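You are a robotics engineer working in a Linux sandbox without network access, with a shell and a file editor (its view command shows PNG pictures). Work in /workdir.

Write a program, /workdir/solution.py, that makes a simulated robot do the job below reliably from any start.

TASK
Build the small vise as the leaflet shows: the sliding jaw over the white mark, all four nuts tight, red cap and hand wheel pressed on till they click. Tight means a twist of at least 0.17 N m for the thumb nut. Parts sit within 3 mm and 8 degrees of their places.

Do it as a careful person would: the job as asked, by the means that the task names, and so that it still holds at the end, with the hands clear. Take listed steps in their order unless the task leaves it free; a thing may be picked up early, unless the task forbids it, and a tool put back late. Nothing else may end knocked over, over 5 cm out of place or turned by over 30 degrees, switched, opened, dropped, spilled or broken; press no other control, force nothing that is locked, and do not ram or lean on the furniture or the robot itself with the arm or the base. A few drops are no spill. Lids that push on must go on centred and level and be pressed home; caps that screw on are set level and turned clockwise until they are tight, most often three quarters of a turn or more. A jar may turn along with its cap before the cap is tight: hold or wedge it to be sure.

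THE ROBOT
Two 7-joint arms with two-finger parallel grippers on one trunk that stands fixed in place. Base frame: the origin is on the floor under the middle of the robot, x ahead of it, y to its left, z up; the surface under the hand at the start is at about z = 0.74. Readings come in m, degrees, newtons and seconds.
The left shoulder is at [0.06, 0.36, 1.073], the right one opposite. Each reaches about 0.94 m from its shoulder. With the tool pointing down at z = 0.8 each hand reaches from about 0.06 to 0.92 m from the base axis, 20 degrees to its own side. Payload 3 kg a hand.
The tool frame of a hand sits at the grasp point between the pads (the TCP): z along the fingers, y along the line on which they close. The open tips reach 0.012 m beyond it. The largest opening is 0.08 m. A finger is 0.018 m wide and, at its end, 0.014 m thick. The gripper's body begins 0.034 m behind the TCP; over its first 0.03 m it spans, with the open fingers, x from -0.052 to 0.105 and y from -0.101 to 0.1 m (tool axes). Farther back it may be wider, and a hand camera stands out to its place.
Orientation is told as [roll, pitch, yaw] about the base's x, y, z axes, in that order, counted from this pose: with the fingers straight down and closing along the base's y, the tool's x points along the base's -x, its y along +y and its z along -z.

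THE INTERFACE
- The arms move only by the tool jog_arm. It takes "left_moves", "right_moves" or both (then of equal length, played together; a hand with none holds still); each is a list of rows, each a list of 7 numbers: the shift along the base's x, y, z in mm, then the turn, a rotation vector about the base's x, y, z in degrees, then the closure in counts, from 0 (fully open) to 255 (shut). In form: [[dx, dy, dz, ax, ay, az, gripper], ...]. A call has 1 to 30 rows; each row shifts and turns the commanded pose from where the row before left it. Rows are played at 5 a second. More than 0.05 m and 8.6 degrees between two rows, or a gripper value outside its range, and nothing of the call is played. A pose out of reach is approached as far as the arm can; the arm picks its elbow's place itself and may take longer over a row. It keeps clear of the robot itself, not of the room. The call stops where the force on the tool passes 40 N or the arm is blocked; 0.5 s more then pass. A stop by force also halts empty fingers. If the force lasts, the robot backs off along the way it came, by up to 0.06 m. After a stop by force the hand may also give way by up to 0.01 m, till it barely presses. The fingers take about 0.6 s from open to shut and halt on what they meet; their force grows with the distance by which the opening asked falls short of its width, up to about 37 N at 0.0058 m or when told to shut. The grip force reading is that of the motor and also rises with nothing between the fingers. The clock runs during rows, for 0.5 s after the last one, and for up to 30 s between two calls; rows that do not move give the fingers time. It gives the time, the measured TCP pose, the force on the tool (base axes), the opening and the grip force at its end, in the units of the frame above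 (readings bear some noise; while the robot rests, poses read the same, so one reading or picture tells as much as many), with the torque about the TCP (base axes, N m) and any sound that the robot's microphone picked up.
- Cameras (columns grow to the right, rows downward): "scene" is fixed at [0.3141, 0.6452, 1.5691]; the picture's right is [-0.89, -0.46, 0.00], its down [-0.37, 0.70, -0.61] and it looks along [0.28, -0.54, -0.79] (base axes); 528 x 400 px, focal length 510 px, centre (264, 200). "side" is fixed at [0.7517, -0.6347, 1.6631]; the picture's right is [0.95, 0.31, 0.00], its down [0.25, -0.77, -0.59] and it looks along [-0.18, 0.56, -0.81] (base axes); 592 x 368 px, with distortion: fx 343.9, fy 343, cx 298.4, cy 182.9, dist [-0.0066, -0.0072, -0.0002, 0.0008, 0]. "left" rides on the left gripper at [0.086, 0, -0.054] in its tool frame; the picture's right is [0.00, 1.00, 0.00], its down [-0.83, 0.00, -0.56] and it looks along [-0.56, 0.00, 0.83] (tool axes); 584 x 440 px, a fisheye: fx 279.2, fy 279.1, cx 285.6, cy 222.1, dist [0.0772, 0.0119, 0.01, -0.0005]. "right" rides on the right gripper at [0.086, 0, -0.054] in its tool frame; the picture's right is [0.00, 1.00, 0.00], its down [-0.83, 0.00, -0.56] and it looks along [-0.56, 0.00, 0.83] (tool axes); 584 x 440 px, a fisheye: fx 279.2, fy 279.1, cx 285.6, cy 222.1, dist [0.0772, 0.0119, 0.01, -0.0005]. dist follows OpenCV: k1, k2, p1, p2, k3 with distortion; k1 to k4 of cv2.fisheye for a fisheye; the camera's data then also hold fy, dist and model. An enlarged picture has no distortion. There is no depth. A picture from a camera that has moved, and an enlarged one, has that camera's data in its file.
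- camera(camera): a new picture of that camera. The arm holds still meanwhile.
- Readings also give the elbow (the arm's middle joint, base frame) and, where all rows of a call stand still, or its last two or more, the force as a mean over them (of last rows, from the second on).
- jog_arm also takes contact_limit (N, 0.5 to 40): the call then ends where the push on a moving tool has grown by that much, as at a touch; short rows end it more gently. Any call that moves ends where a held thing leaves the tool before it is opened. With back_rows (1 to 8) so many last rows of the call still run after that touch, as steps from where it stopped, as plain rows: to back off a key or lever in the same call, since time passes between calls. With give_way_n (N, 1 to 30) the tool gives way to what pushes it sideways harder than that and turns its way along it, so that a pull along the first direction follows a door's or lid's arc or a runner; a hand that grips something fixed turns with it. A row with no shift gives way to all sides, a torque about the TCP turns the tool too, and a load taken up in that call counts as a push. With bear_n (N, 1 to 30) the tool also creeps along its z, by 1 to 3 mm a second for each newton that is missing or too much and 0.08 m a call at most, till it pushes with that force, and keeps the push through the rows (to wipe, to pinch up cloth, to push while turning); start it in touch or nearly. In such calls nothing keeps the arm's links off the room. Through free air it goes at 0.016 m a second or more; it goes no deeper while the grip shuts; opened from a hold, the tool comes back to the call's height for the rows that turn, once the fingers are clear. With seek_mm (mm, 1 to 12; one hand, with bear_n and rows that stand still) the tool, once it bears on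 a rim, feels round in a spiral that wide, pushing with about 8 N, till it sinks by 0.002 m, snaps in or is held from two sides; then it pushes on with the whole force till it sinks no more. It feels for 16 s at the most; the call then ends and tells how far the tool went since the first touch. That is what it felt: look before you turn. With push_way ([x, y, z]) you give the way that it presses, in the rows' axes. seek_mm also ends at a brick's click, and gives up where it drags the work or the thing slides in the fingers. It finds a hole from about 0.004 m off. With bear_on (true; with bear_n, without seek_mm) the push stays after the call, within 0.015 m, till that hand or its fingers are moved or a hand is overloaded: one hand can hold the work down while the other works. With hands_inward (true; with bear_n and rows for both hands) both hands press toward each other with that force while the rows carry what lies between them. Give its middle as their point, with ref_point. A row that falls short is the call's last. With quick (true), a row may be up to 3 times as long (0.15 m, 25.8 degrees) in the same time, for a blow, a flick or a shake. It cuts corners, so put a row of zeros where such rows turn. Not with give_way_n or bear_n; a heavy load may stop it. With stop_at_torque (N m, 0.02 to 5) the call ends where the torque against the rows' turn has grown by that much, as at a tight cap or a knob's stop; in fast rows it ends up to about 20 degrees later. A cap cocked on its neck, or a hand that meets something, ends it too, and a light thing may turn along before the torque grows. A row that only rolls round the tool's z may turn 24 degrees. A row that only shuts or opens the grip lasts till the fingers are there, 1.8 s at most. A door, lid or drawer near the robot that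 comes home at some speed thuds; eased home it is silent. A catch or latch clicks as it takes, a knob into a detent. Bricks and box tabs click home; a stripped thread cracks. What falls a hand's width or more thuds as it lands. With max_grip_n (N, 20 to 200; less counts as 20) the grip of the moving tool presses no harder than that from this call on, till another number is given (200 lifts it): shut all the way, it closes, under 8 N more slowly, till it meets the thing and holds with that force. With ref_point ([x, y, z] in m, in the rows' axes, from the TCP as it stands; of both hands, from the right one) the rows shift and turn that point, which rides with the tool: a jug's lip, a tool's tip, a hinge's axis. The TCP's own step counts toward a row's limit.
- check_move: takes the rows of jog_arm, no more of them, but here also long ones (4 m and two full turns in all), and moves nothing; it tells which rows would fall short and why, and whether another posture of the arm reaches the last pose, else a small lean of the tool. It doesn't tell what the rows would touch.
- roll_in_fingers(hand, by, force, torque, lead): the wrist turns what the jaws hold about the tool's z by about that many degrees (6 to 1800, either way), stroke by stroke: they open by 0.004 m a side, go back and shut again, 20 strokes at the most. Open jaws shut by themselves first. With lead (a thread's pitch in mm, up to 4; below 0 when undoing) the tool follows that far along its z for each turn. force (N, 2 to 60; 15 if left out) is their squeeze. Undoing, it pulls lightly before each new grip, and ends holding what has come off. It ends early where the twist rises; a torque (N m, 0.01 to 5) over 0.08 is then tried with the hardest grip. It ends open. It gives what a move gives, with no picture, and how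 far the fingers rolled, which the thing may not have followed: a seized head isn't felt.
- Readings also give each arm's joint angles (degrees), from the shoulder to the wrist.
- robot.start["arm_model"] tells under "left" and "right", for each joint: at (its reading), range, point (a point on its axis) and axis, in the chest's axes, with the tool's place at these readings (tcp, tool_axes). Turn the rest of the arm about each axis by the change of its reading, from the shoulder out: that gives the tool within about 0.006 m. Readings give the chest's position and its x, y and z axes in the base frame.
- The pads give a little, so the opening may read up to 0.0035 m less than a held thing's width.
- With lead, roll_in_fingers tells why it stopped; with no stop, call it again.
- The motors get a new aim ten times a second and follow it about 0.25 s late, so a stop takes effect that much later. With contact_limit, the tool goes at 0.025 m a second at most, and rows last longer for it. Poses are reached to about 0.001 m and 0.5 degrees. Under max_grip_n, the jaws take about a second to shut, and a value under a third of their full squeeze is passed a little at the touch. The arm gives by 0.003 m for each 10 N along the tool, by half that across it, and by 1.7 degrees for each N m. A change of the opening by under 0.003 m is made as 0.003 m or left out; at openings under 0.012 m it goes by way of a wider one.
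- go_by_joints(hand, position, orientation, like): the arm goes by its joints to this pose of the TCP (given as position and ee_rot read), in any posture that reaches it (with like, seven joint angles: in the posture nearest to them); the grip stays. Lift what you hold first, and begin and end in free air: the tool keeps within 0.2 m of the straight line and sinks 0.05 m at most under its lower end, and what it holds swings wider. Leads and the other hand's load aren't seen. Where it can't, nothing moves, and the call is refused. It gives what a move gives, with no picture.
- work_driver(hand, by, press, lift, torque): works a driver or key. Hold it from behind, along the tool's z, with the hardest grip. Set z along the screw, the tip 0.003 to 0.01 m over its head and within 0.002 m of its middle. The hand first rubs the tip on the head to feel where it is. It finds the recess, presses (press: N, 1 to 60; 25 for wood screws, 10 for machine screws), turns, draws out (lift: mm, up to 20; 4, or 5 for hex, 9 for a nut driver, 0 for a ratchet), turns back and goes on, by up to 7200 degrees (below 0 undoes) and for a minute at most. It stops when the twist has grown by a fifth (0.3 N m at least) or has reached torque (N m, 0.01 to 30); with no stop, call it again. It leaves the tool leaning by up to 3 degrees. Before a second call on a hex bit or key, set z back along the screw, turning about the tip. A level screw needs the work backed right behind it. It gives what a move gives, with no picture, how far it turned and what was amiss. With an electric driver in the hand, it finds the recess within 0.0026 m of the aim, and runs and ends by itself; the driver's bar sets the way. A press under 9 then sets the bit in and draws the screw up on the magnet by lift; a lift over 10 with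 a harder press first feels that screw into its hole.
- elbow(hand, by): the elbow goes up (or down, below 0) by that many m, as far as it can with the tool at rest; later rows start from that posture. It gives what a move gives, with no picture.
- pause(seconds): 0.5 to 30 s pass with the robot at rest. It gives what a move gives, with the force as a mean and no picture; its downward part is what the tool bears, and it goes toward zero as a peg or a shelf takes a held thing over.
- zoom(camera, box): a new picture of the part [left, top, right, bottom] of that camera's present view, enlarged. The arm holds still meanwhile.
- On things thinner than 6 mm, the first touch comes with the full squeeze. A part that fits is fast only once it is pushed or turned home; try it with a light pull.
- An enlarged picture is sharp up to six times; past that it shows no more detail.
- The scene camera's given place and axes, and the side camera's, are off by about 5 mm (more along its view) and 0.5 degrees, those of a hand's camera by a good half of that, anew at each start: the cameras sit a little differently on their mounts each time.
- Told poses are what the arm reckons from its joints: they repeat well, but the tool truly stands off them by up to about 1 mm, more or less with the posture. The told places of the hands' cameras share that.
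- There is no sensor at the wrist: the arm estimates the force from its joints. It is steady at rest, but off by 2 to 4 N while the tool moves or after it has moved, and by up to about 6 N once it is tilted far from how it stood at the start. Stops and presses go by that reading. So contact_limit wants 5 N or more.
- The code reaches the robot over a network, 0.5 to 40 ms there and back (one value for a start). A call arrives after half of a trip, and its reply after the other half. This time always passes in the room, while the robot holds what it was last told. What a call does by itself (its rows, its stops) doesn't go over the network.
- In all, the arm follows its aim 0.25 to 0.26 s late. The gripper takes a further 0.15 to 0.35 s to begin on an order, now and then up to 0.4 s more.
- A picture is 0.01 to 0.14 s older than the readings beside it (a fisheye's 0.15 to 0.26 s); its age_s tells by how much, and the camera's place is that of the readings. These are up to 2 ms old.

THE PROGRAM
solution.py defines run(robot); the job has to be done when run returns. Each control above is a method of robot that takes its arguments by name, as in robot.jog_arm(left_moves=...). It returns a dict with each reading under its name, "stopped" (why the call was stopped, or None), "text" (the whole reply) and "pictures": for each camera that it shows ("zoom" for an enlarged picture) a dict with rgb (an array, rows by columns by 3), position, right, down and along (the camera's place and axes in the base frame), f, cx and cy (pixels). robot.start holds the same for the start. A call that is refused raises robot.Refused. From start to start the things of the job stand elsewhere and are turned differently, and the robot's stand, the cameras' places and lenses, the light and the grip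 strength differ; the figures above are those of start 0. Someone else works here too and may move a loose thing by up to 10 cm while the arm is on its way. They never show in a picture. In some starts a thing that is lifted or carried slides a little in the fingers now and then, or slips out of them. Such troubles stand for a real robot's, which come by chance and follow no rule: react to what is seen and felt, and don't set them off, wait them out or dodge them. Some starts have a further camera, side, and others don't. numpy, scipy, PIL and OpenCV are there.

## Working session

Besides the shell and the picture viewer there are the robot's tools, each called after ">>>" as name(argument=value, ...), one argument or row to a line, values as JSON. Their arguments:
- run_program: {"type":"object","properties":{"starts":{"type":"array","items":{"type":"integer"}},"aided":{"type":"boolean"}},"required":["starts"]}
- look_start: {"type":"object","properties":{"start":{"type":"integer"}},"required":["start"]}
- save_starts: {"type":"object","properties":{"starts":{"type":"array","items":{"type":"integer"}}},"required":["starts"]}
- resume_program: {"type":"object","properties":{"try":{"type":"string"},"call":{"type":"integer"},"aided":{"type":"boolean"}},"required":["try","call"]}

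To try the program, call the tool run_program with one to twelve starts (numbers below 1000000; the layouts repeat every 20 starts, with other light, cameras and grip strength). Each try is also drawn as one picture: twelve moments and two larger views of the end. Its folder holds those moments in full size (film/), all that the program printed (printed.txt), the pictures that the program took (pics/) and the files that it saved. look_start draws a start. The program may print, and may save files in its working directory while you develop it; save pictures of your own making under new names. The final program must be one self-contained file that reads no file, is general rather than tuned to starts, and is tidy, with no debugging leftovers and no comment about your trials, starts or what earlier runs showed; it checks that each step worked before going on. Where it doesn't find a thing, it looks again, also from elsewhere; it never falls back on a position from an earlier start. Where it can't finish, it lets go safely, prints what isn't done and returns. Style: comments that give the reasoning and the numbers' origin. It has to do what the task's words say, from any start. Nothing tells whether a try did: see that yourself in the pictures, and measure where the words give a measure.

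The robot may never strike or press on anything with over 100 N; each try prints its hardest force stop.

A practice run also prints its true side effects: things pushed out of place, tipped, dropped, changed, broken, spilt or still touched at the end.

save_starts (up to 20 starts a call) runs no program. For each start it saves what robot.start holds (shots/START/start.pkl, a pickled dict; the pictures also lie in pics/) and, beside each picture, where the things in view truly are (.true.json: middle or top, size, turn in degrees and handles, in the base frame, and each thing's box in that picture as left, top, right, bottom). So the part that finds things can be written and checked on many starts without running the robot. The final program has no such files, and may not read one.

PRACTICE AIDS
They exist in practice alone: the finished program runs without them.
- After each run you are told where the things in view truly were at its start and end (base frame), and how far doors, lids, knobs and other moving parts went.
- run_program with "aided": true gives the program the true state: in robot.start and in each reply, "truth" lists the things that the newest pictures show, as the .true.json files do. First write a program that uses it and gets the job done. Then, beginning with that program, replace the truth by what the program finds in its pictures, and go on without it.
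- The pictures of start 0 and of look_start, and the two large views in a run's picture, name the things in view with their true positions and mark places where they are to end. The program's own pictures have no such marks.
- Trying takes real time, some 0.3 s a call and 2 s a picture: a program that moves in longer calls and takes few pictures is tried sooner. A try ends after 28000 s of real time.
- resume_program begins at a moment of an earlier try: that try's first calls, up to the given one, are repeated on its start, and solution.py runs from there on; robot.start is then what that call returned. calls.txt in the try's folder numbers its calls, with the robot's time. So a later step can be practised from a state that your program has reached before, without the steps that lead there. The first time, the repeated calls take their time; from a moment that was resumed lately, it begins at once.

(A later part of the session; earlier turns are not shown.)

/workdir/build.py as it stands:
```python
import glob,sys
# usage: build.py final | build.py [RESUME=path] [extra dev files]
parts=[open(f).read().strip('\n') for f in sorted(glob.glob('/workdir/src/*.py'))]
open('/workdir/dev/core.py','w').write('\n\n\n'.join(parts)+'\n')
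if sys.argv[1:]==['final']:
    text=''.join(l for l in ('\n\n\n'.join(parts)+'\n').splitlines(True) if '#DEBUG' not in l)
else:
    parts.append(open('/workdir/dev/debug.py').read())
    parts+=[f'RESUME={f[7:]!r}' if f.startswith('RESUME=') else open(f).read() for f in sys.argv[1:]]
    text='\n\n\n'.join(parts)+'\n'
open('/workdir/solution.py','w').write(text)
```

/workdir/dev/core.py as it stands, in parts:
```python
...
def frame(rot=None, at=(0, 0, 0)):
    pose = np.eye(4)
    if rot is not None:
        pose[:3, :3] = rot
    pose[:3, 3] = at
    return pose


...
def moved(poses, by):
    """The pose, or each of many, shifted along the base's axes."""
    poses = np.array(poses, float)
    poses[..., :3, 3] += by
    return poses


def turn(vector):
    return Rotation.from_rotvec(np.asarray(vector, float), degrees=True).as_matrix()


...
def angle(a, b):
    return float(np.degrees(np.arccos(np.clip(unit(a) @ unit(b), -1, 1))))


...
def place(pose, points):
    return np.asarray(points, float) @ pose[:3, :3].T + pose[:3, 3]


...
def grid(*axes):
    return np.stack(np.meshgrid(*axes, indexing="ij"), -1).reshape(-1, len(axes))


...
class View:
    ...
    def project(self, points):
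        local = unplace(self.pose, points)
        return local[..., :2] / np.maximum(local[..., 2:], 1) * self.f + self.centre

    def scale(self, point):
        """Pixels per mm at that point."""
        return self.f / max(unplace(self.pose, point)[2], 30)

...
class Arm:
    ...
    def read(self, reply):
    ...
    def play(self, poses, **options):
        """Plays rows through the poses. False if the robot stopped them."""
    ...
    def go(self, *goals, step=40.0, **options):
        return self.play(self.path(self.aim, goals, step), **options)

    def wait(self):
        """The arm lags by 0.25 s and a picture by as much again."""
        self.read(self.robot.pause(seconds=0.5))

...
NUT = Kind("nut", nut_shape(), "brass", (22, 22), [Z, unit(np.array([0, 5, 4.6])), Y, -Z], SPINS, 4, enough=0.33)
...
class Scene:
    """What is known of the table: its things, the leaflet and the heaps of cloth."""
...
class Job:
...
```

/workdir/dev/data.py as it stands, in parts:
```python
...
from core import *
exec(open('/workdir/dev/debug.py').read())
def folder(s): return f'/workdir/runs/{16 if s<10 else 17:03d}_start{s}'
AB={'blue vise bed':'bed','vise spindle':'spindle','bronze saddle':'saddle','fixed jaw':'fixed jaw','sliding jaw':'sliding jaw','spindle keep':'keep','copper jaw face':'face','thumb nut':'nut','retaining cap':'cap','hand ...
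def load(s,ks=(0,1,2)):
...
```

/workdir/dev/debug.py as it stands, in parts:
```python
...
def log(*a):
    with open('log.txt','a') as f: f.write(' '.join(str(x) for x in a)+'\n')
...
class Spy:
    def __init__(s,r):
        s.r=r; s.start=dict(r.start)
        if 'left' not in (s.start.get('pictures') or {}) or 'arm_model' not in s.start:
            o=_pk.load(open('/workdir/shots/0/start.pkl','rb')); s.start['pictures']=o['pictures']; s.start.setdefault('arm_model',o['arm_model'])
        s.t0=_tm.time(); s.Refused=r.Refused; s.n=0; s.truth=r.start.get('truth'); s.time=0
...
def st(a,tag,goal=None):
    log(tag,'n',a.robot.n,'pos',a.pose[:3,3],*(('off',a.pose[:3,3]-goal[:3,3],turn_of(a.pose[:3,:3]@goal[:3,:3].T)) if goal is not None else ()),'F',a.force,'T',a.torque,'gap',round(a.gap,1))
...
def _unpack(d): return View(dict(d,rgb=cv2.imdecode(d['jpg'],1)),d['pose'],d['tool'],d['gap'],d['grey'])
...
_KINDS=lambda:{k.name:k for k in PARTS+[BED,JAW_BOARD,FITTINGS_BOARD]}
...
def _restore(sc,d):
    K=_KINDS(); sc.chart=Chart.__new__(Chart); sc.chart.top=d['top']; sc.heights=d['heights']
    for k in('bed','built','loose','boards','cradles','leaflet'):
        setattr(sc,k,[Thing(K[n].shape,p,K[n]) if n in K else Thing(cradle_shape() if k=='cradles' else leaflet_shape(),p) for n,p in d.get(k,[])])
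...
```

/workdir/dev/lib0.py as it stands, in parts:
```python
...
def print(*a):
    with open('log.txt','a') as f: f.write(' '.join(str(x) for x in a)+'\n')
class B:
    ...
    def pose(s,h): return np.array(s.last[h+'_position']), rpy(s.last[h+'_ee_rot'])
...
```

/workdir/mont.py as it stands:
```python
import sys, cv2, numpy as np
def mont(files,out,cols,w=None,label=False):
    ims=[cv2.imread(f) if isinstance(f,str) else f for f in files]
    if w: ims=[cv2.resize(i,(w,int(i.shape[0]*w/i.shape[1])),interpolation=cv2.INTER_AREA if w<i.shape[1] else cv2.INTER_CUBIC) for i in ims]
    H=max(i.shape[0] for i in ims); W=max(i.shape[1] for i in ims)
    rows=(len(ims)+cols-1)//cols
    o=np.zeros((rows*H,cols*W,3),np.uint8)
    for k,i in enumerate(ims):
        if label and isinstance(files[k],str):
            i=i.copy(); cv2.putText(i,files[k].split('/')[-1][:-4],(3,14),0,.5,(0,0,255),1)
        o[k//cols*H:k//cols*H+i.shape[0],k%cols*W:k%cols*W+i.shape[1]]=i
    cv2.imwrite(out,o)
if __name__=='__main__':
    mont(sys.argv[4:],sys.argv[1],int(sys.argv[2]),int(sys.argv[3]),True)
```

View /workdir/pics/m.png

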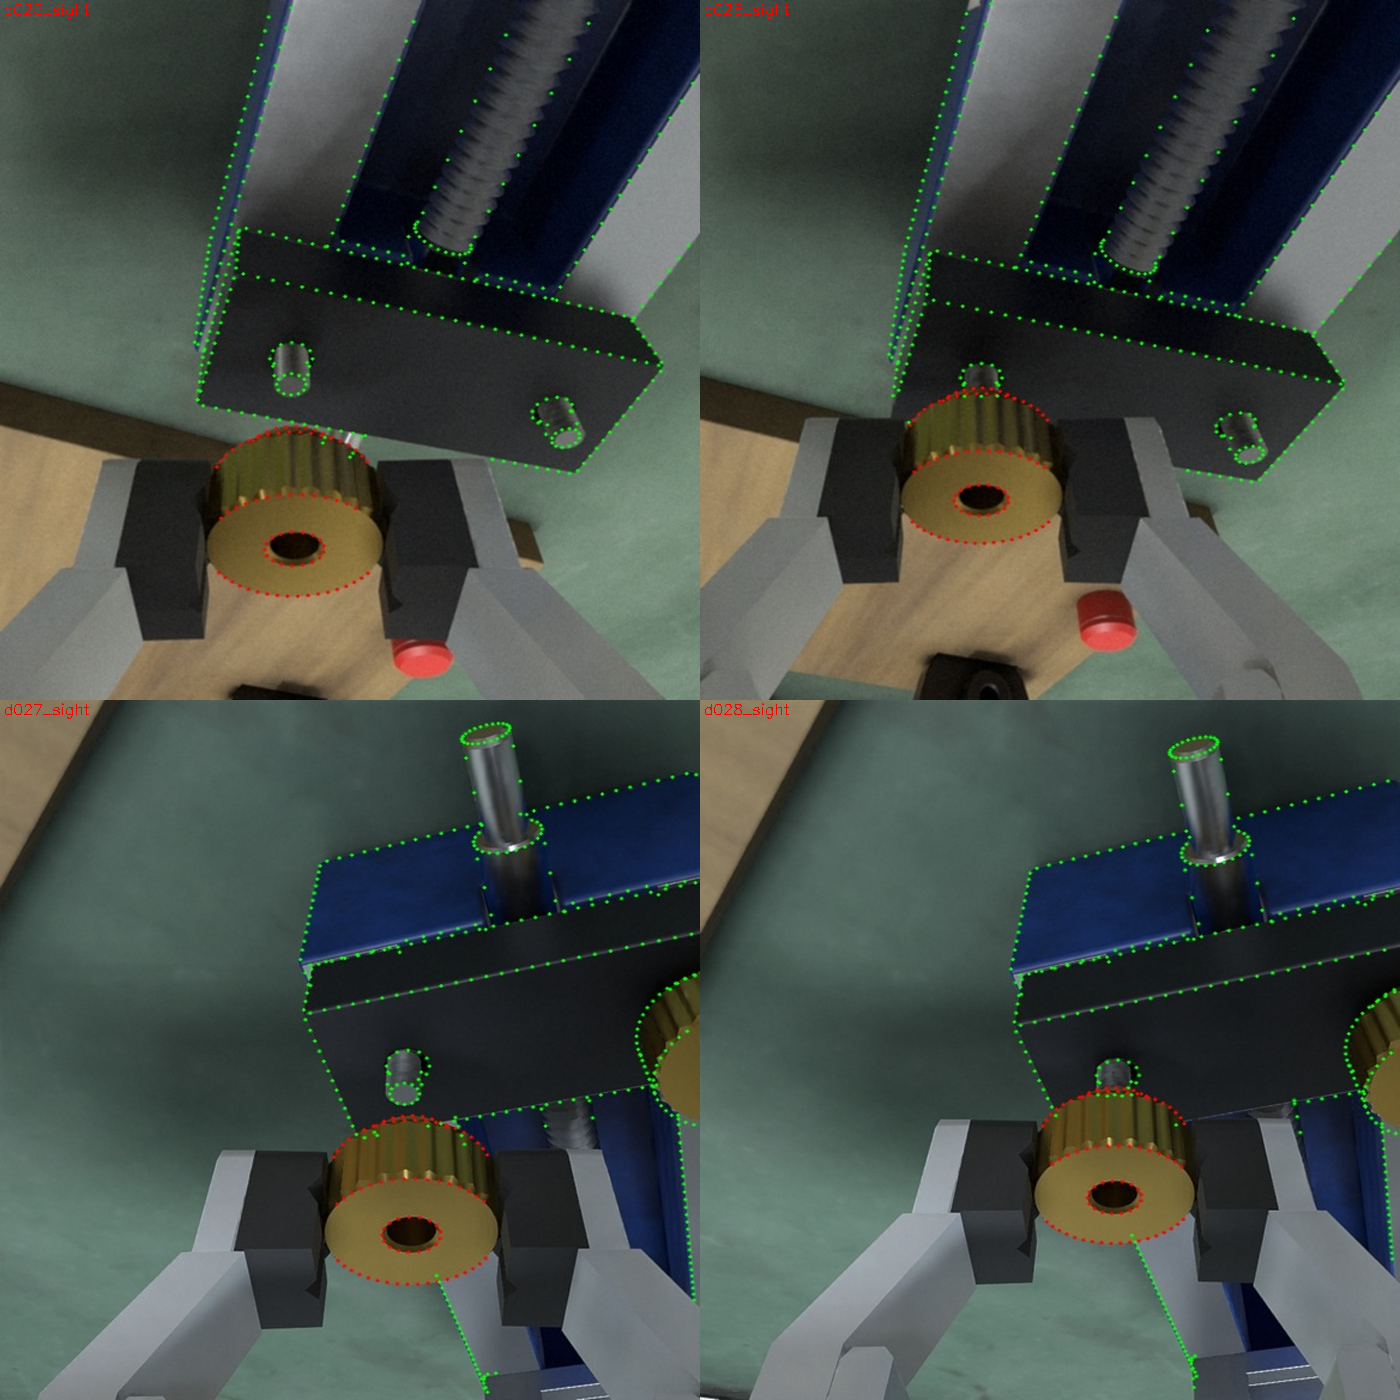

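```bash
cd /workdir && head -c 700 shots/4/pics/*left*.true.json; cat > dev/n2.py <<'EOF'
def nuts(robot):
    return [(np.array(t['middle'])*1000) for t in robot.truth or [] if 'nut' in t['name'] and t['middle'][2]>.8]
def run(robot):
    robot = Spy(robot); job = Job(robot)
    arm = [a for a in job.arms if 22 < a.gap < 25][0]
    arm.opening = 0
    def look(tag):
        v = arm.look(place(arm.pose, grid((-25,25),(-25,25),(-10,25)))); cv2.imwrite(f'{tag}.jpg', v.rgb[...,::-1]); log('  truth', nuts(robot))
    arm.wait(); st(arm, 'begin'); look('a')
    base = arm.pose.copy()
    arm.play([arm.aim]*5, bear_n=8, seek_mm=3); arm.wait(); st(arm, 'seek', base); look('b')
    arm.play([arm.aim]*5, bear_n=8, seek_mm=3); arm.wait(); st(arm, 'seek', base); look('c')
    def pull():
        here = arm.pose.copy(); arm.aim = here
        arm.go(moved(here, 6*Z), step=2); arm.wait(); st(arm, '   pulled', here)
        arm.go(here, step=2); arm.wait()
    for k in range(3):
        arm.play([arm.aim @ frame(turn(a*Z)) for a in (0,6,12,18,24,30)], bear_n=4)
        arm.wait(); st(arm, f'turned {30*k+30}', base)
        pull()
    look('d')
EOF
python build.py dev/n2.py
```

```text
{"time_s": 0.0, "things": [{"name": "blue vise bed", "centre": [0.472, -0.03, 0.779], "size": [0.2, 0.084, 0.079], "yaw": -81.0, "tilt": 0, "foot_top_z": [0.74, 0.819], "box": [-61, 24, 113, 162]}, {"name": "vise spindle", "centre": [0.569, 0.275, 0.77], "size": [0.02, 0.02, 0.21], "yaw": -176.0, "tilt": 90, "foot_top_z": [0.76, 0.78], "box": [173, 152, 363, 177]}, {"name": "bronze saddle", "centre": [0.48, 0.298, 0.789], "size": [0.026, 0.043, 0.066], "yaw": -90.0, "tilt": 0, "foot_top_z": [0.756, 0.822], "box": [271, 55, 302, 103]}, {"name": "fixed jaw", "centre": [0.421, 0.361, 0.771], "size": [0.042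, 0.08, 0.03], "yaw": 81.0, "tilt": 0, "foot_top_z": [0.756, 0.786], "box": [319, -38, 408
```

>>> resume_program(
  try="020_start4",
  call=257,
  aided=true,
)

```text
start 4: the program crashed; ended at 708 s after 2 calls; force stops 0; side effects: sv nut0 is still touched; picture: runs/022_start4/film.png
truly, at the start (base frame, m): blue vise bed middle [0.472, -0.03, 0.779], turned -81.0 degrees; vise spindle middle [0.569, 0.275, 0.77], turned -176.0 degrees; bronze saddle middle [0.48, 0.298, 0.789], turned -90.0 degrees; fixed jaw middle [0.421, 0.361, 0.771], turned 81.0 degrees; sliding jaw middle [0.388, 0.265, 0.771], turned -175.0 degrees; spindle keep middle [0.405, 0.179, 0.763], turned -86.0 degrees; copper jaw face middle [0.509, 0.371, 0.768], turned 44.0 degrees; copper jaw face middle [0.489, 0.242, 0.768], turned 77.0 degrees; thumb nut middle [0.613, -0.208, 0.75], turned -28.0 degrees; thumb nut middle [0.335, -0.322, 0.752], turned -81.0 degrees; thumb nut middle [0.489, -0.236, 0.763], turned -162.0 degrees; thumb nut middle [0.412, -0.321, 0.763], turned 117.0 degrees; retaining cap middle [0.578, -0.258, 0.763], turned 180.0 degrees; hand wheel middle [0.555, -0.33, 0.774], turned -76.0 degrees; jaw board middle [0.469, 0.268, 0.754], turned -86.0 degrees; yellow polishing cloth middle [0.53, 0.487, 0.759], its own corners [[0.665, 0.47, 0.741], [0.541, 0.446, 0.741], [0.42, 0.561, 0.741], [0.503, 0.431, 0.742]], 21% lying open
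truly, at the end (base frame, m): blue vise bed middle [0.472, -0.03, 0.779], turned -81.0 degrees; vise spindle middle [0.475, -0.055, 0.775], turned -171.0 degrees; bronze saddle middle [0.48, 0.298, 0.789], turned -90.0 degrees; fixed jaw middle [0.46, 0.048, 0.797], turned -81.0 degrees; sliding jaw middle [0.388, 0.265, 0.771], turned -175.0 degrees; spindle keep middle [0.485, -0.113, 0.789], turned -81.0 degrees; copper jaw face middle [0.489, 0.242, 0.768], turned 77.0 degrees; thumb nut middle [0.46, -0.119, 0.811], turned 54.0 degrees; thumb nut middle [0.335, -0.322, 0.752], turned -81.0 degrees; thumb nut middle [0.433, 0.049, 0.819], turned -139.0 degrees; retaining cap middle [0.578, -0.258, 0.763], turned 180.0 degrees; hand wheel middle [0.555, -0.33, 0.774], turned -52.0 degrees; fittings board middle [0.474, -0.291, 0.748], turned -89.0 degrees; blue work t-shirt middle [0.523, -0.553, 0.793], its own corners (two of the hem, then the upper outer ends) [[0.441, -0.536, 0.742], [0.465, -0.534, 0.741], [0.446, -0.59, 0.763], [0.438, -0.565, 0.741]], the middle of its top edge [0.551, -0.562, 0.841], 10% lying open; vise leaflet middle [0.809, 0.006, 0.873], turned -85.0 degrees; jaw board middle [0.469, 0.268, 0.754], turned -86.0 degrees
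Traceback (most recent call last):
  File "solution.py", line 1855, in run
    arm.wait(); st(arm, 'begin'); look('a')
                                  ~~~~^^^^^
  File "solution.py", line 1854, in look
    v = arm.look(place(arm.pose, grid((-25,25),(-25,25),(-10,25)))); cv2.imwrite(f'{tag}.jpg', v.rgb[...,::-1]); log('  truth', nuts(robot))
                                                                                                                                ~~~~^^^^^^^
  File "solution.py", line 1848, in nuts
    return [(np.array(t['middle'])*1000) for t in robot.truth or [] if 'nut' in t['name'] and t['middle'][2]>.8]
                                                                                              ~^^^^^^^^^^
KeyError: 'middle'
```

```bash
cd /workdir && sed -i "s/t\['middle'\]/t['centre']/g" dev/n2.py && python build.py dev/n2.py && grep "twisted\|gripped\|lined" runs/020_start4/log.txt | cut -c1-150
```

```text
  gripped n 68 pos [568.7 270.7 777. ] F [-0.6  1.3 -0.6] T [-0.05 -0.12  0.1 ] gap 11.5
  lined up n 77 pos [475.7 -57.6 801.7] off [-0.24 -0.26  0.35] [0.07 0.13 0.11] F [-0.5  0.7 -2.1] T [-0.02 -0.11  0.12] gap 11.5
  gripped n 95 pos [420.3 357.1 781.4] F [ 0.2  0.3 -0.7] T [-0.11 -0.31  0.16] gap 33.9
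  lined up n 104 pos [460.   51.4 845.6] off [ 0.36 -0.01  0.57] [-0.09 -0.14  0.15] F [-0.3  0.  -3.8] T [-0.02 -0.15  0.15] gap 33.9
  gripped n 124 pos [404.7 178.7 773.5] F [0.1 1.1 1.7] T [0.   0.16 0.04] gap 31.8
  lined up n 133 pos [ 483.7 -112.5  822.1] off [ 0.03  0.56 -0.06] [ 0.3  -0.06 -0.01] F [-0.4 -0.3 -1.3] T [0.11 0.06 0.09] gap 31.8
  gripped n 151 pos [ 488.  -236.7  775.6] F [-0.8 -0.4  2.8] T [-0.03  0.03  0.15] gap 24.1
  lined up n 160 pos [432.7  47.4 840.7] off [-0.37 -0.27  0.17] [0.05 0.04 0.15] F [ 0.  -0.8  1.1] T [0.22 0.01 0.1 ] gap 24.1
  twisted n 170 pos [433.   48.5 829.6] off [-0.22  0.29  0.53] [  0.     0.   -29.29] F [0.3 0.6 1.3] T [-0.19  0.13  0.  ] gap 23.4
  gripped n 186 pos [ 411.7 -321.   775. ] F [ 1.1 -0.2  1.9] T [-0.05  0.27  0.22] gap 24.1
  lined up n 195 pos [484.3  55.3 839.4] off [ 0.55  0.25 -0.3 ] [ 0.01 -0.29 -0.  ] F [-1.4  0.5 -0.4] T [-0.04 -0.13  0.09] gap 24.1
  twisted n 205 pos [483.7  55.8 829.3] off [-0.4  -0.15  0.26] [  0.25  -0.17 -25.96] F [0.2 0.4 0.4] T [0.02 0.04 0.01] gap 23.4
  gripped n 221 pos [ 618.4 -207.4  759.7] F [-2.4 -0.1 -0.2] T [-0.11 -0.09  0.1 ] gap 24.1
  gripped n 246 pos [349.6 -41.1 757.3] F [ 0.7  1.7 -0.8] T [-0.14 -0.03  0.07] gap 23.8
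  lined up n 255 pos [ 457.4 -115.7  821.9] off [-0.69 -0.07  0.1 ] [-0.05  0.01  0.18] F [ 0.4  0.2 -1.4] T [ 0.07 -0.09  0.03] gap 23.8
```

>>> resume_program(
  try="020_start4",
  call=257,
  aided=true,
)

```text
start 4: the program ran to its end; ended at 754 s after 30 calls; force stops 0; side effects: sv nut0 is still touched; picture: runs/023_start4/film.png
truly, at the start (base frame, m): blue vise bed middle [0.472, -0.03, 0.779], turned -81.0 degrees; vise spindle middle [0.569, 0.275, 0.77], turned -176.0 degrees; bronze saddle middle [0.48, 0.298, 0.789], turned -90.0 degrees; fixed jaw middle [0.421, 0.361, 0.771], turned 81.0 degrees; sliding jaw middle [0.388, 0.265, 0.771], turned -175.0 degrees; spindle keep middle [0.405, 0.179, 0.763], turned -86.0 degrees; copper jaw face middle [0.509, 0.371, 0.768], turned 44.0 degrees; copper jaw face middle [0.489, 0.242, 0.768], turned 77.0 degrees; thumb nut middle [0.613, -0.208, 0.75], turned -28.0 degrees; thumb nut middle [0.335, -0.322, 0.752], turned -81.0 degrees; thumb nut middle [0.489, -0.236, 0.763], turned -162.0 degrees; thumb nut middle [0.412, -0.321, 0.763], turned 117.0 degrees; retaining cap middle [0.578, -0.258, 0.763], turned 180.0 degrees; hand wheel middle [0.555, -0.33, 0.774], turned -76.0 degrees; jaw board middle [0.469, 0.268, 0.754], turned -86.0 degrees; yellow polishing cloth middle [0.53, 0.487, 0.759], its own corners [[0.665, 0.47, 0.741], [0.541, 0.446, 0.741], [0.42, 0.561, 0.741], [0.503, 0.431, 0.742]], 21% lying open
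truly, at the end (base frame, m): blue vise bed middle [0.471, -0.03, 0.779], turned -81.0 degrees; vise spindle middle [0.475, -0.055, 0.775], turned -171.0 degrees; bronze saddle middle [0.48, 0.298, 0.789], turned -90.0 degrees; fixed jaw middle [0.46, 0.048, 0.797], turned -81.0 degrees; sliding jaw middle [0.388, 0.265, 0.771], turned -175.0 degrees; spindle keep middle [0.484, -0.113, 0.789], turned -81.0 degrees; copper jaw face middle [0.489, 0.242, 0.768], turned 77.0 degrees; thumb nut middle [0.458, -0.116, 0.809], turned -51.0 degrees; thumb nut middle [0.335, -0.322, 0.752], turned -81.0 degrees; thumb nut middle [0.433, 0.049, 0.819], turned -139.0 degrees; retaining cap middle [0.578, -0.258, 0.763], turned 180.0 degrees; hand wheel middle [0.555, -0.33, 0.774], turned -52.0 degrees; fittings board middle [0.474, -0.291, 0.748], turned -89.0 degrees; blue work t-shirt middle [0.523, -0.553, 0.793], its own corners (two of the hem, then the upper outer ends) [[0.441, -0.536, 0.742], [0.465, -0.534, 0.741], [0.446, -0.59, 0.763], [0.438, -0.565, 0.741]], the middle of its top edge [0.551, -0.562, 0.841], 10% lying open; vise leaflet middle [0.809, 0.006, 0.873], turned -85.0 degrees; jaw board middle [0.469, 0.268, 0.754], turned -86.0 degrees
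```

```bash
cd /workdir && cut -c1-260 runs/023_start4/log.txt; python mont.py pics/m.png 3 480 runs/023_start4/{a,b,d}.jpg
```

```text
begin n 1 pos [ 458.4 -115.7  819.8] F [-0.6  0.4  0.1] T [ 0.09 -0.25  0.02] gap 24.1
  truth [array([ 460., -119.,  811.]), array([433.,  49., 819.])]
   # 3 jog_arm the left tool went since the first touch: [-0.0008, 0.0014, -0.0024] | stopped in row 5 (left hand): it sank and bears again, or is held from two sides; the commanded pose is now the measured one  
seek n 4 pos [ 457.4 -114.4  817.3] off [-1.   1.3 -2.5] [-0.51 -0.33  0.2 ] F [-1.1  0.7 -1.6] T [-0.04 -0.34  0.  ] gap 23.4
  truth [array([ 459., -116.,  809.]), array([433.,  49., 819.])]
   # 7 jog_arm the left tool went since the first touch: [0.0002, -0.0001, -0.0007] | stopped in row 5 (left hand): it sank and bears again, or is held from two sides; the commanded pose is now the measured one  
seek n 8 pos [ 457.7 -114.7  816.7] off [-0.7  1.  -3.1] [-0.83 -0.34 -2.7 ] F [-1.5  0.4 -0.4] T [-0.04 -0.26  0.08] gap 23.4
  truth [array([ 459., -116.,  809.]), array([433.,  49., 819.])]
turned 30 n 12 pos [ 458.9 -114.2  816.8] off [ 0.5  1.5 -3. ] [ -0.54  -0.58 -32.79] F [1.7 0.2 2.2] T [-0.18 -0.11  0.03] gap 23.4
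   pulled n 14 pos [ 458.8 -114.2  816.9] off [-0.1  0.   0.1] [0. 0. 0.] F [ 4.3 -3.9 -8.4] T [-0.18 -0.21  0.06] gap 23.4
turned 60 n 18 pos [ 460.  -114.9  816.8] off [ 1.6  0.8 -3. ] [ -0.35  -1.01 -62.39] F [ 3.6 -1.6  3. ] T [-0.03 -0.24  0.15] gap 23.4
   pulled n 20 pos [ 459.9 -114.9  816.8] off [-0.1  0.   0. ] [ 0.  -0.  -0.4] F [ 7.2 -6.8 -9.9] T [ 0.03 -0.21  0.16] gap 23.4
turned 90 n 24 pos [ 460.7 -115.9  816.7] off [ 2.3 -0.2 -3.1] [ -0.11  -1.41 -92.89] F [ 5.7 -2.   3.2] T [-0.18 -0.14  0.03] gap 23.4
   pulled n 26 pos [ 460.1 -115.9  816.6] off [-0.6  0.  -0.1] [ 0.07 -0.19  0.1 ] F [ 8.  -5.4 -8.6] T [-0.14 -0.16  0.04] gap 23.4
  truth [array([ 458., -116.,  809.]), array([433.,  49., 819.])]
```

View /workdir/pics/m.png

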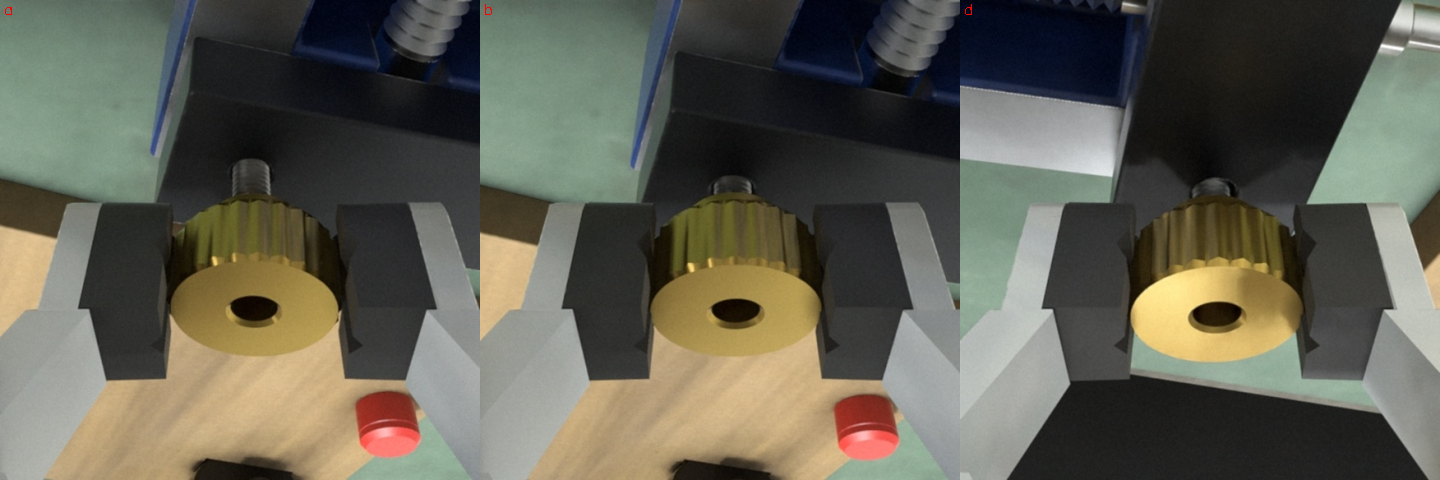

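```bash
cd /workdir
for s in 0 2 3 4 5 6 11 12; do echo "== $s"; grep -h "^TROUBLE\|left the tool\|^END\|thud" runs/020_start$s/log.txt | cut -c1-110; done; grep -h "in hand" runs/020_start*/log.txt | tr -d '[]r' | awk '{d=sqrt($3*$3+$5*$5); if (d>1.5 || $7>3 || $7<-3) print}' | cut -c1-100
```

```text
== 0
TROUBLE nut it is no longer where it was seen call 270
END 0 real 2365 sim 1617
== 2
TROUBLE nut the fingers did not close on it call 152
   # 299 jog_arm heard: thud | stopped in row 18 (left hand): the held thing left the tool; the commanded pose
TROUBLE nut the arm was stopped on its way call 299
TROUBLE nut no hand can take it and fit it call 370
   # 491 jog_arm stopped in row 3 (right hand): the held thing left the tool; the commanded pose is now the me
TROUBLE nut the arm was stopped on its way call 491
TROUBLE nut no hand can take it and fit it call 553
TROUBLE nut no hand can take it and fit it call 613
END 7 real 1624 sim 1333
== 3
TROUBLE nut the fingers did not close on it call 257
TROUBLE nut it does not get tight call 345
TROUBLE nut no hand can take it and fit it call 402
END 7 real 1302 sim 1033
== 4
TROUBLE nut it does not get tight call 267
TROUBLE nut the arm was stopped on its way call 327
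TROUBLE nut the arm was stopped on its way call 383
END 8 real 1095 sim 894
== 5
   # 152 jog_arm heard: thud | stopped in row 7 (left hand): the held thing left the tool; the commanded pose 
TROUBLE nut the arm was stopped on its way call 152
TROUBLE nut it is no longer where it was seen call 306
TROUBLE nut the fingers met something call 369
TROUBLE nut it is no longer where it was seen call 479
END 0 real 2394 sim 1880
== 6
TROUBLE spindle it does not sit in its place call 86
TROUBLE spindle it is not in sight call 139
TROUBLE spindle it is not in sight call 191
END 13 real 571 sim 199
== 11
END 0 real 1891 sim 1408
== 12
TROUBLE nut the fingers did not close on it call 186
TROUBLE nut it does not sit in its place call 278
   # 342 jog_arm stopped in row 5 (left hand): the held thing left the tool; the commanded pose is now the mea
TROUBLE nut it did not come up call 342
END 9 real 1066 sim 820
   in hand  0.75 -0.05  3.08 -0.04 -0.08 -0.05 0.67 0.7, 0.7, 0.69
   in hand  4.06 -0.43 11.05 -0.08 -2.35 -0.42 0.12 0.48, 0.47, 0.36
   in hand -3.91  0.31  4.82 -0.1   3.59  0.07 0.47 0.68, 0.68, 0.38
   in hand -0.98  0.05 11.13 -0.05  5.01 -0.39 0.03 0.53, 0.21, 0.38
```

```bash
cd /workdir && for s in 0 2 3 4 5 6 11 12; do awk -v s=$s '/^STEP/{k=$3" "$4} /^ move/{m=$0} /gripped/{g=$0} /in hand/{l=$0; gsub(/[][r]/,"",l); split(l,a," "); if (sqrt(a[3]^2+a[5]^2)>1.5) print s,k,substr($0,1,90)} /left the tool/{print s,k,"SLIP",substr(m,1,110); print "        ",substr(g,1,110); print "     ",substr($0,1,70)}' runs/020_start$s/log.txt; done; grep -c gripped runs/020_start*/log.txt | tr '\n' ' '
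```

```text
2 nut call SLIP  move left nut final cost 9.5 w 24 hold [ 0.  0. 17.] pick [ 438.15 -212.25  757.  ] 47 put [725.45 -69.07 819
           gripped n 297 pos [ 438.1 -212.   756.3] F [0.4 3.4 1.6] T [-0.04 -0.04 -0.16] gap 23.3
         # 299 jog_arm heard: thud | stopped in row 18 (left hand): the held
2 nut call SLIP  move right nut REGRASP cost 24.1 w 24 hold [ 0.   -3.42 -4.4 ] pick [ 640.6  -159.78  759.36] 20 put [ 442.82
           gripped n 489 pos [ 641.1 -159.5  759.2] F [-0.2 -1.3 -0.7] T [ 0.32 -0.02  0.17] gap 23.5
         # 491 jog_arm stopped in row 3 (right hand): the held thing left th
5 keep call    in hand [ 0.75 -0.05  3.08] r[-0.04 -0.08 -0.05] 0.67 [0.7, 0.7, 0.69]
5 nut call SLIP  move left nut final cost 0.8 w 24 hold [ 0.  0. 17.] pick [ 348.71 -243.64  772.78] 0 put [389.65   5.52 834.
           gripped n 150 pos [ 349.1 -243.9  773.3] F [-0.2 -0.3  2. ] T [ 0.03 -0.19 -0.1 ] gap 23.4
         # 152 jog_arm heard: thud | stopped in row 7 (left hand): the held 
5 saddle call    in hand [ 4.06 -0.43 11.05] r[-0.08 -2.35 -0.42] 0.12 [0.48, 0.47, 0.36]
5 saddle call    in hand [-3.91  0.31  4.82] r[-0.1   3.59  0.07] 0.47 [0.68, 0.68, 0.38]
5 wheel call    in hand [-0.98  0.05 11.13] r[-0.05  5.01 -0.39] 0.03 [0.53, 0.21, 0.38]
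12 nut call SLIP  move left nut final cost 1.0 w 24 hold [ 0.  0. 19.] pick [592.21 -49.54 829.7 ] 0 put [591.39 -48.2  836.26]
           gripped n 341 pos [592.2 -49.8 830.7] F [-2.8  0.4  0.2] T [-0.17 -0.32 -0.05] gap 23.1
         # 342 jog_arm stopped in row 5 (left hand): the held thing left the
runs/020_start0/log.txt:14 runs/020_start11/log.txt:13 runs/020_start12/log.txt:7 runs/020_start2/log.txt:10 runs/020_start3/log.txt:8 runs/020_start4/log.txt:7 runs/020_start5/log.txt:17 runs/020_start6/log.txt:1 
```

```bash
cd /workdir && cat dev/data.py; cat > dev/lib.py <<'EOF'
import os,sys,glob,pickle
os.environ['OMP_NUM_THREADS']='1'
exec(open('/workdir/dev/core.py').read().replace('#DEBUG',''))
exec(open('/workdir/dev/debug.py').read())
def log(*a): print(*a)
KINDS=_KINDS()
def shots(pattern,kind=None):
    for f in sorted(glob.glob('/workdir/runs/'+pattern)):
        d=pickle.load(open(f,'rb'))
        if kind is None or d.get('kind')==kind:
            sc=Scene(); _restore(sc,d); yield f[14:-4],d,sc,_unpack(d['view'])
class FakeRobot:
    def __init__(s,d):
        s.start=dict(d['start']); s.start['pictures']=pickle.load(open('/workdir/shots/0/start.pkl','rb'))['pictures']; s.n=0
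def job_of(d):
    job=Job(FakeRobot(d)); _restore(job.scene,d); return job
EOF
cat > dev/m20.py <<'EOF'
exec(open('/workdir/dev/lib.py').read())
ims=[]
for name,d,sc,v in shots('020_start*/d*_inspect.pkl','nut'):
    p=d['poses'][0]; up=angle(p[:3,2],Z)
    print(name,round(up),np.round(place(p,NUT.shape.middle)),round(v.scale(p[:3,3]),1))
    uv=v.project(place(p,NUT.shape.middle)); r=int(19*v.scale(p[:3,3]))
    im=cv2.getRectSubPix(v.rgb,(2*r,2*r),tuple(map(float,uv)))[...,::-1]; im=cv2.resize(im,(200,200))
    cv2.putText(im,f"{name[9:-8]} {up:.0f}",(2,12),0,.45,(0,0,255),1); ims.append(im)
while len(ims)%9: ims.append(0*ims[0])
cv2.imwrite('/workdir/pics/m.png',np.vstack([np.hstack(ims[k:k+9]) for k in range(0,len(ims),9)]))
EOF
python dev/m20.py | wc -l
```

```text
import pickle,sys,os
sys.path.insert(0,'/workdir/dev')
from core import *
exec(open('/workdir/dev/debug.py').read())
def folder(s): return f'/workdir/runs/{16 if s<10 else 17:03d}_start{s}'
AB={'blue vise bed':'bed','vise spindle':'spindle','bronze saddle':'saddle','fixed jaw':'fixed jaw','sliding jaw':'sliding jaw','spindle keep':'keep','copper jaw face':'face','thumb nut':'nut','retaining cap':'cap','hand wheel':'wheel','fittings board':'fittings board','jaw board':'jaw board','vise leaflet':'leaflet','blue work t-shirt':'shirt','yellow polishing cloth':'cloth'}
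def load(s,ks=(0,1,2)):
    d=pickle.load(open(folder(s)+'/survey.pkl','rb')); cams={}
    for side,c in zip(('left','right'),d['cal']):
        view=View(dict(rgb=c['rgb'],f=c['f'],cx=c['centre'][0]+.5,cy=c['centre'][1]+.5),CAMERA,None,c['gap'],None); lines=finger_edges(c['gap'])
        if c['share']<.6:
            fits=[fit(lines,p,[view],reach=2,slack=(4,4,4,.5,.5,.5),pivot=view.pose) for p in search(lines,[shift(*a) for a in grid(*[np.arange(-9,10,3.)]*3)],[view],grid(*[(-1,0,1)]*3),1.2,count=5)]
            c['camera']=inv(max(fits,key=lambda f:f[1])[0])@CAMERA
        cams[side]=c['camera'],c['rgb'][-90:-20,100:-100].mean((0,1))
    views=[]
    for v in d['views']:
        if v['k'] in ks:
            w=View(v,v['tool']@cams[v['side']][0],v['tool'],v['gap'],cams[v['side']][1]); w.key=(v['side'],v['k']); views.append(w)
    truth=[]
    for t in d['truth'].values():
        c=1000*np.array(t['centre'])
        if t['name'] in AB and not any(AB[t['name']]==u['kind'] and norm(u['c']-c)<5 for u in truth): truth.append(dict(t,kind=AB[t['name']],c=c))
    return views,truth,d['start']
def true_pose(t):
    if 'yaw' not in t: return None
    k=t['kind']; c=t['c']; R=turn(t['yaw']*Z)
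    if k=='spindle':
        h=turn((t['yaw']+90)*Z)@X; return frame(np.c_[np.cross(Z,h),Z,h],c)@shift(z=57.7)
    if t['tilt']>2: return None
    off={'bed':(0,0,39.5),'fixed jaw':(5,0,15),'sliding jaw':(3,0,15),'keep':(0,0,7),'saddle':(0,0,33),'face':(6,0,12),'nut':(0,0,7.5),'cap':(0,0,7),'fittings board':(0,0,8),'jaw board':(0,0,14.5)}.get(k)
    if off is None: return None
    return frame(R@turn(180*Z*(k=='sliding jaw')),c)@shift(*-np.array(off))
class FakeRobot:
    def __init__(s,start): s.start=dict(start,pictures=pickle.load(open('/workdir/shots/0/start.pkl','rb'))['pictures'])
def scene_of(s):
    d=pickle.load(open(f'/workdir/pics/scene{s}.pkl','rb')); sc=Scene(); sc.chart=Chart.__new__(Chart); sc.chart.top=d['top']; sc.heights=d['heights']
    K={k.name:k for k in PARTS+[BED,JAW_BOARD,FITTINGS_BOARD]}
    for k in('bed','loose','boards','cradles','leaflet'):
        setattr(sc,k,[Thing(K[n].shape,p,K[n]) if n in K else Thing(cradle_shape() if k=='cradles' else leaflet_shape(),p) for n,p in d[k]])
    r=FakeRobot(d['start']); return sc,[Arm(r,'left'),Arm(r,'right')]
def plot(sc,box=(200,950,-620,620),k=1.):
    W,Hh=int((box[3]-box[2])*k),int((box[1]-box[0])*k); im=np.full((Hh,W,3),40,np.uint8)
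    px=lambda p:np.int32(np.c_[(box[3]-p[...,1])*k,(box[1]-p[...,0])*k])
    g=grid(box[1]-np.arange(Hh)/k,box[3]-np.arange(W)/k,[0]); im[sc.chart.at(sc.chart.top,g).reshape(Hh,W)>.5]=(80,110,80)
    h=sc.chart.at(sc.heights,g).reshape(Hh,W); im[h>0]=np.uint8(np.c_[80+h[h>0],60+0*h[h>0],40+0*h[h>0]])
    col=dict(wood=(70,110,150),blue=(200,60,0),grey=(170,170,170),brass=(0,200,230),copper=(40,90,220),red=(0,0,255))
    for x in sc.leaflet: cv2.polylines(im,[px(place(x.pose,[(0,-210,0),(0,210,0),(0,210,297),(0,-210,297)]))],True,(255,255,255))
    for x in sc.boards+sc.bed+sc.built+sc.loose:
        for pts in [grid(*b.T) for b in x.shape.boxes]+[np.vstack([r*sphere(1)*0+np.array([r*turn(a*Z)@X for a in range(0,360,30)])+(a,b,z) for z in e]) for a,b,r,*e in x.shape.rods]:
            hull=cv2.convexHull(px(place(x.pose,pts))); cv2.fillConvexPoly(im,hull,col[x.kind.material]); cv2.polylines(im,[hull],True,(0,0,0))
    return im
53
```

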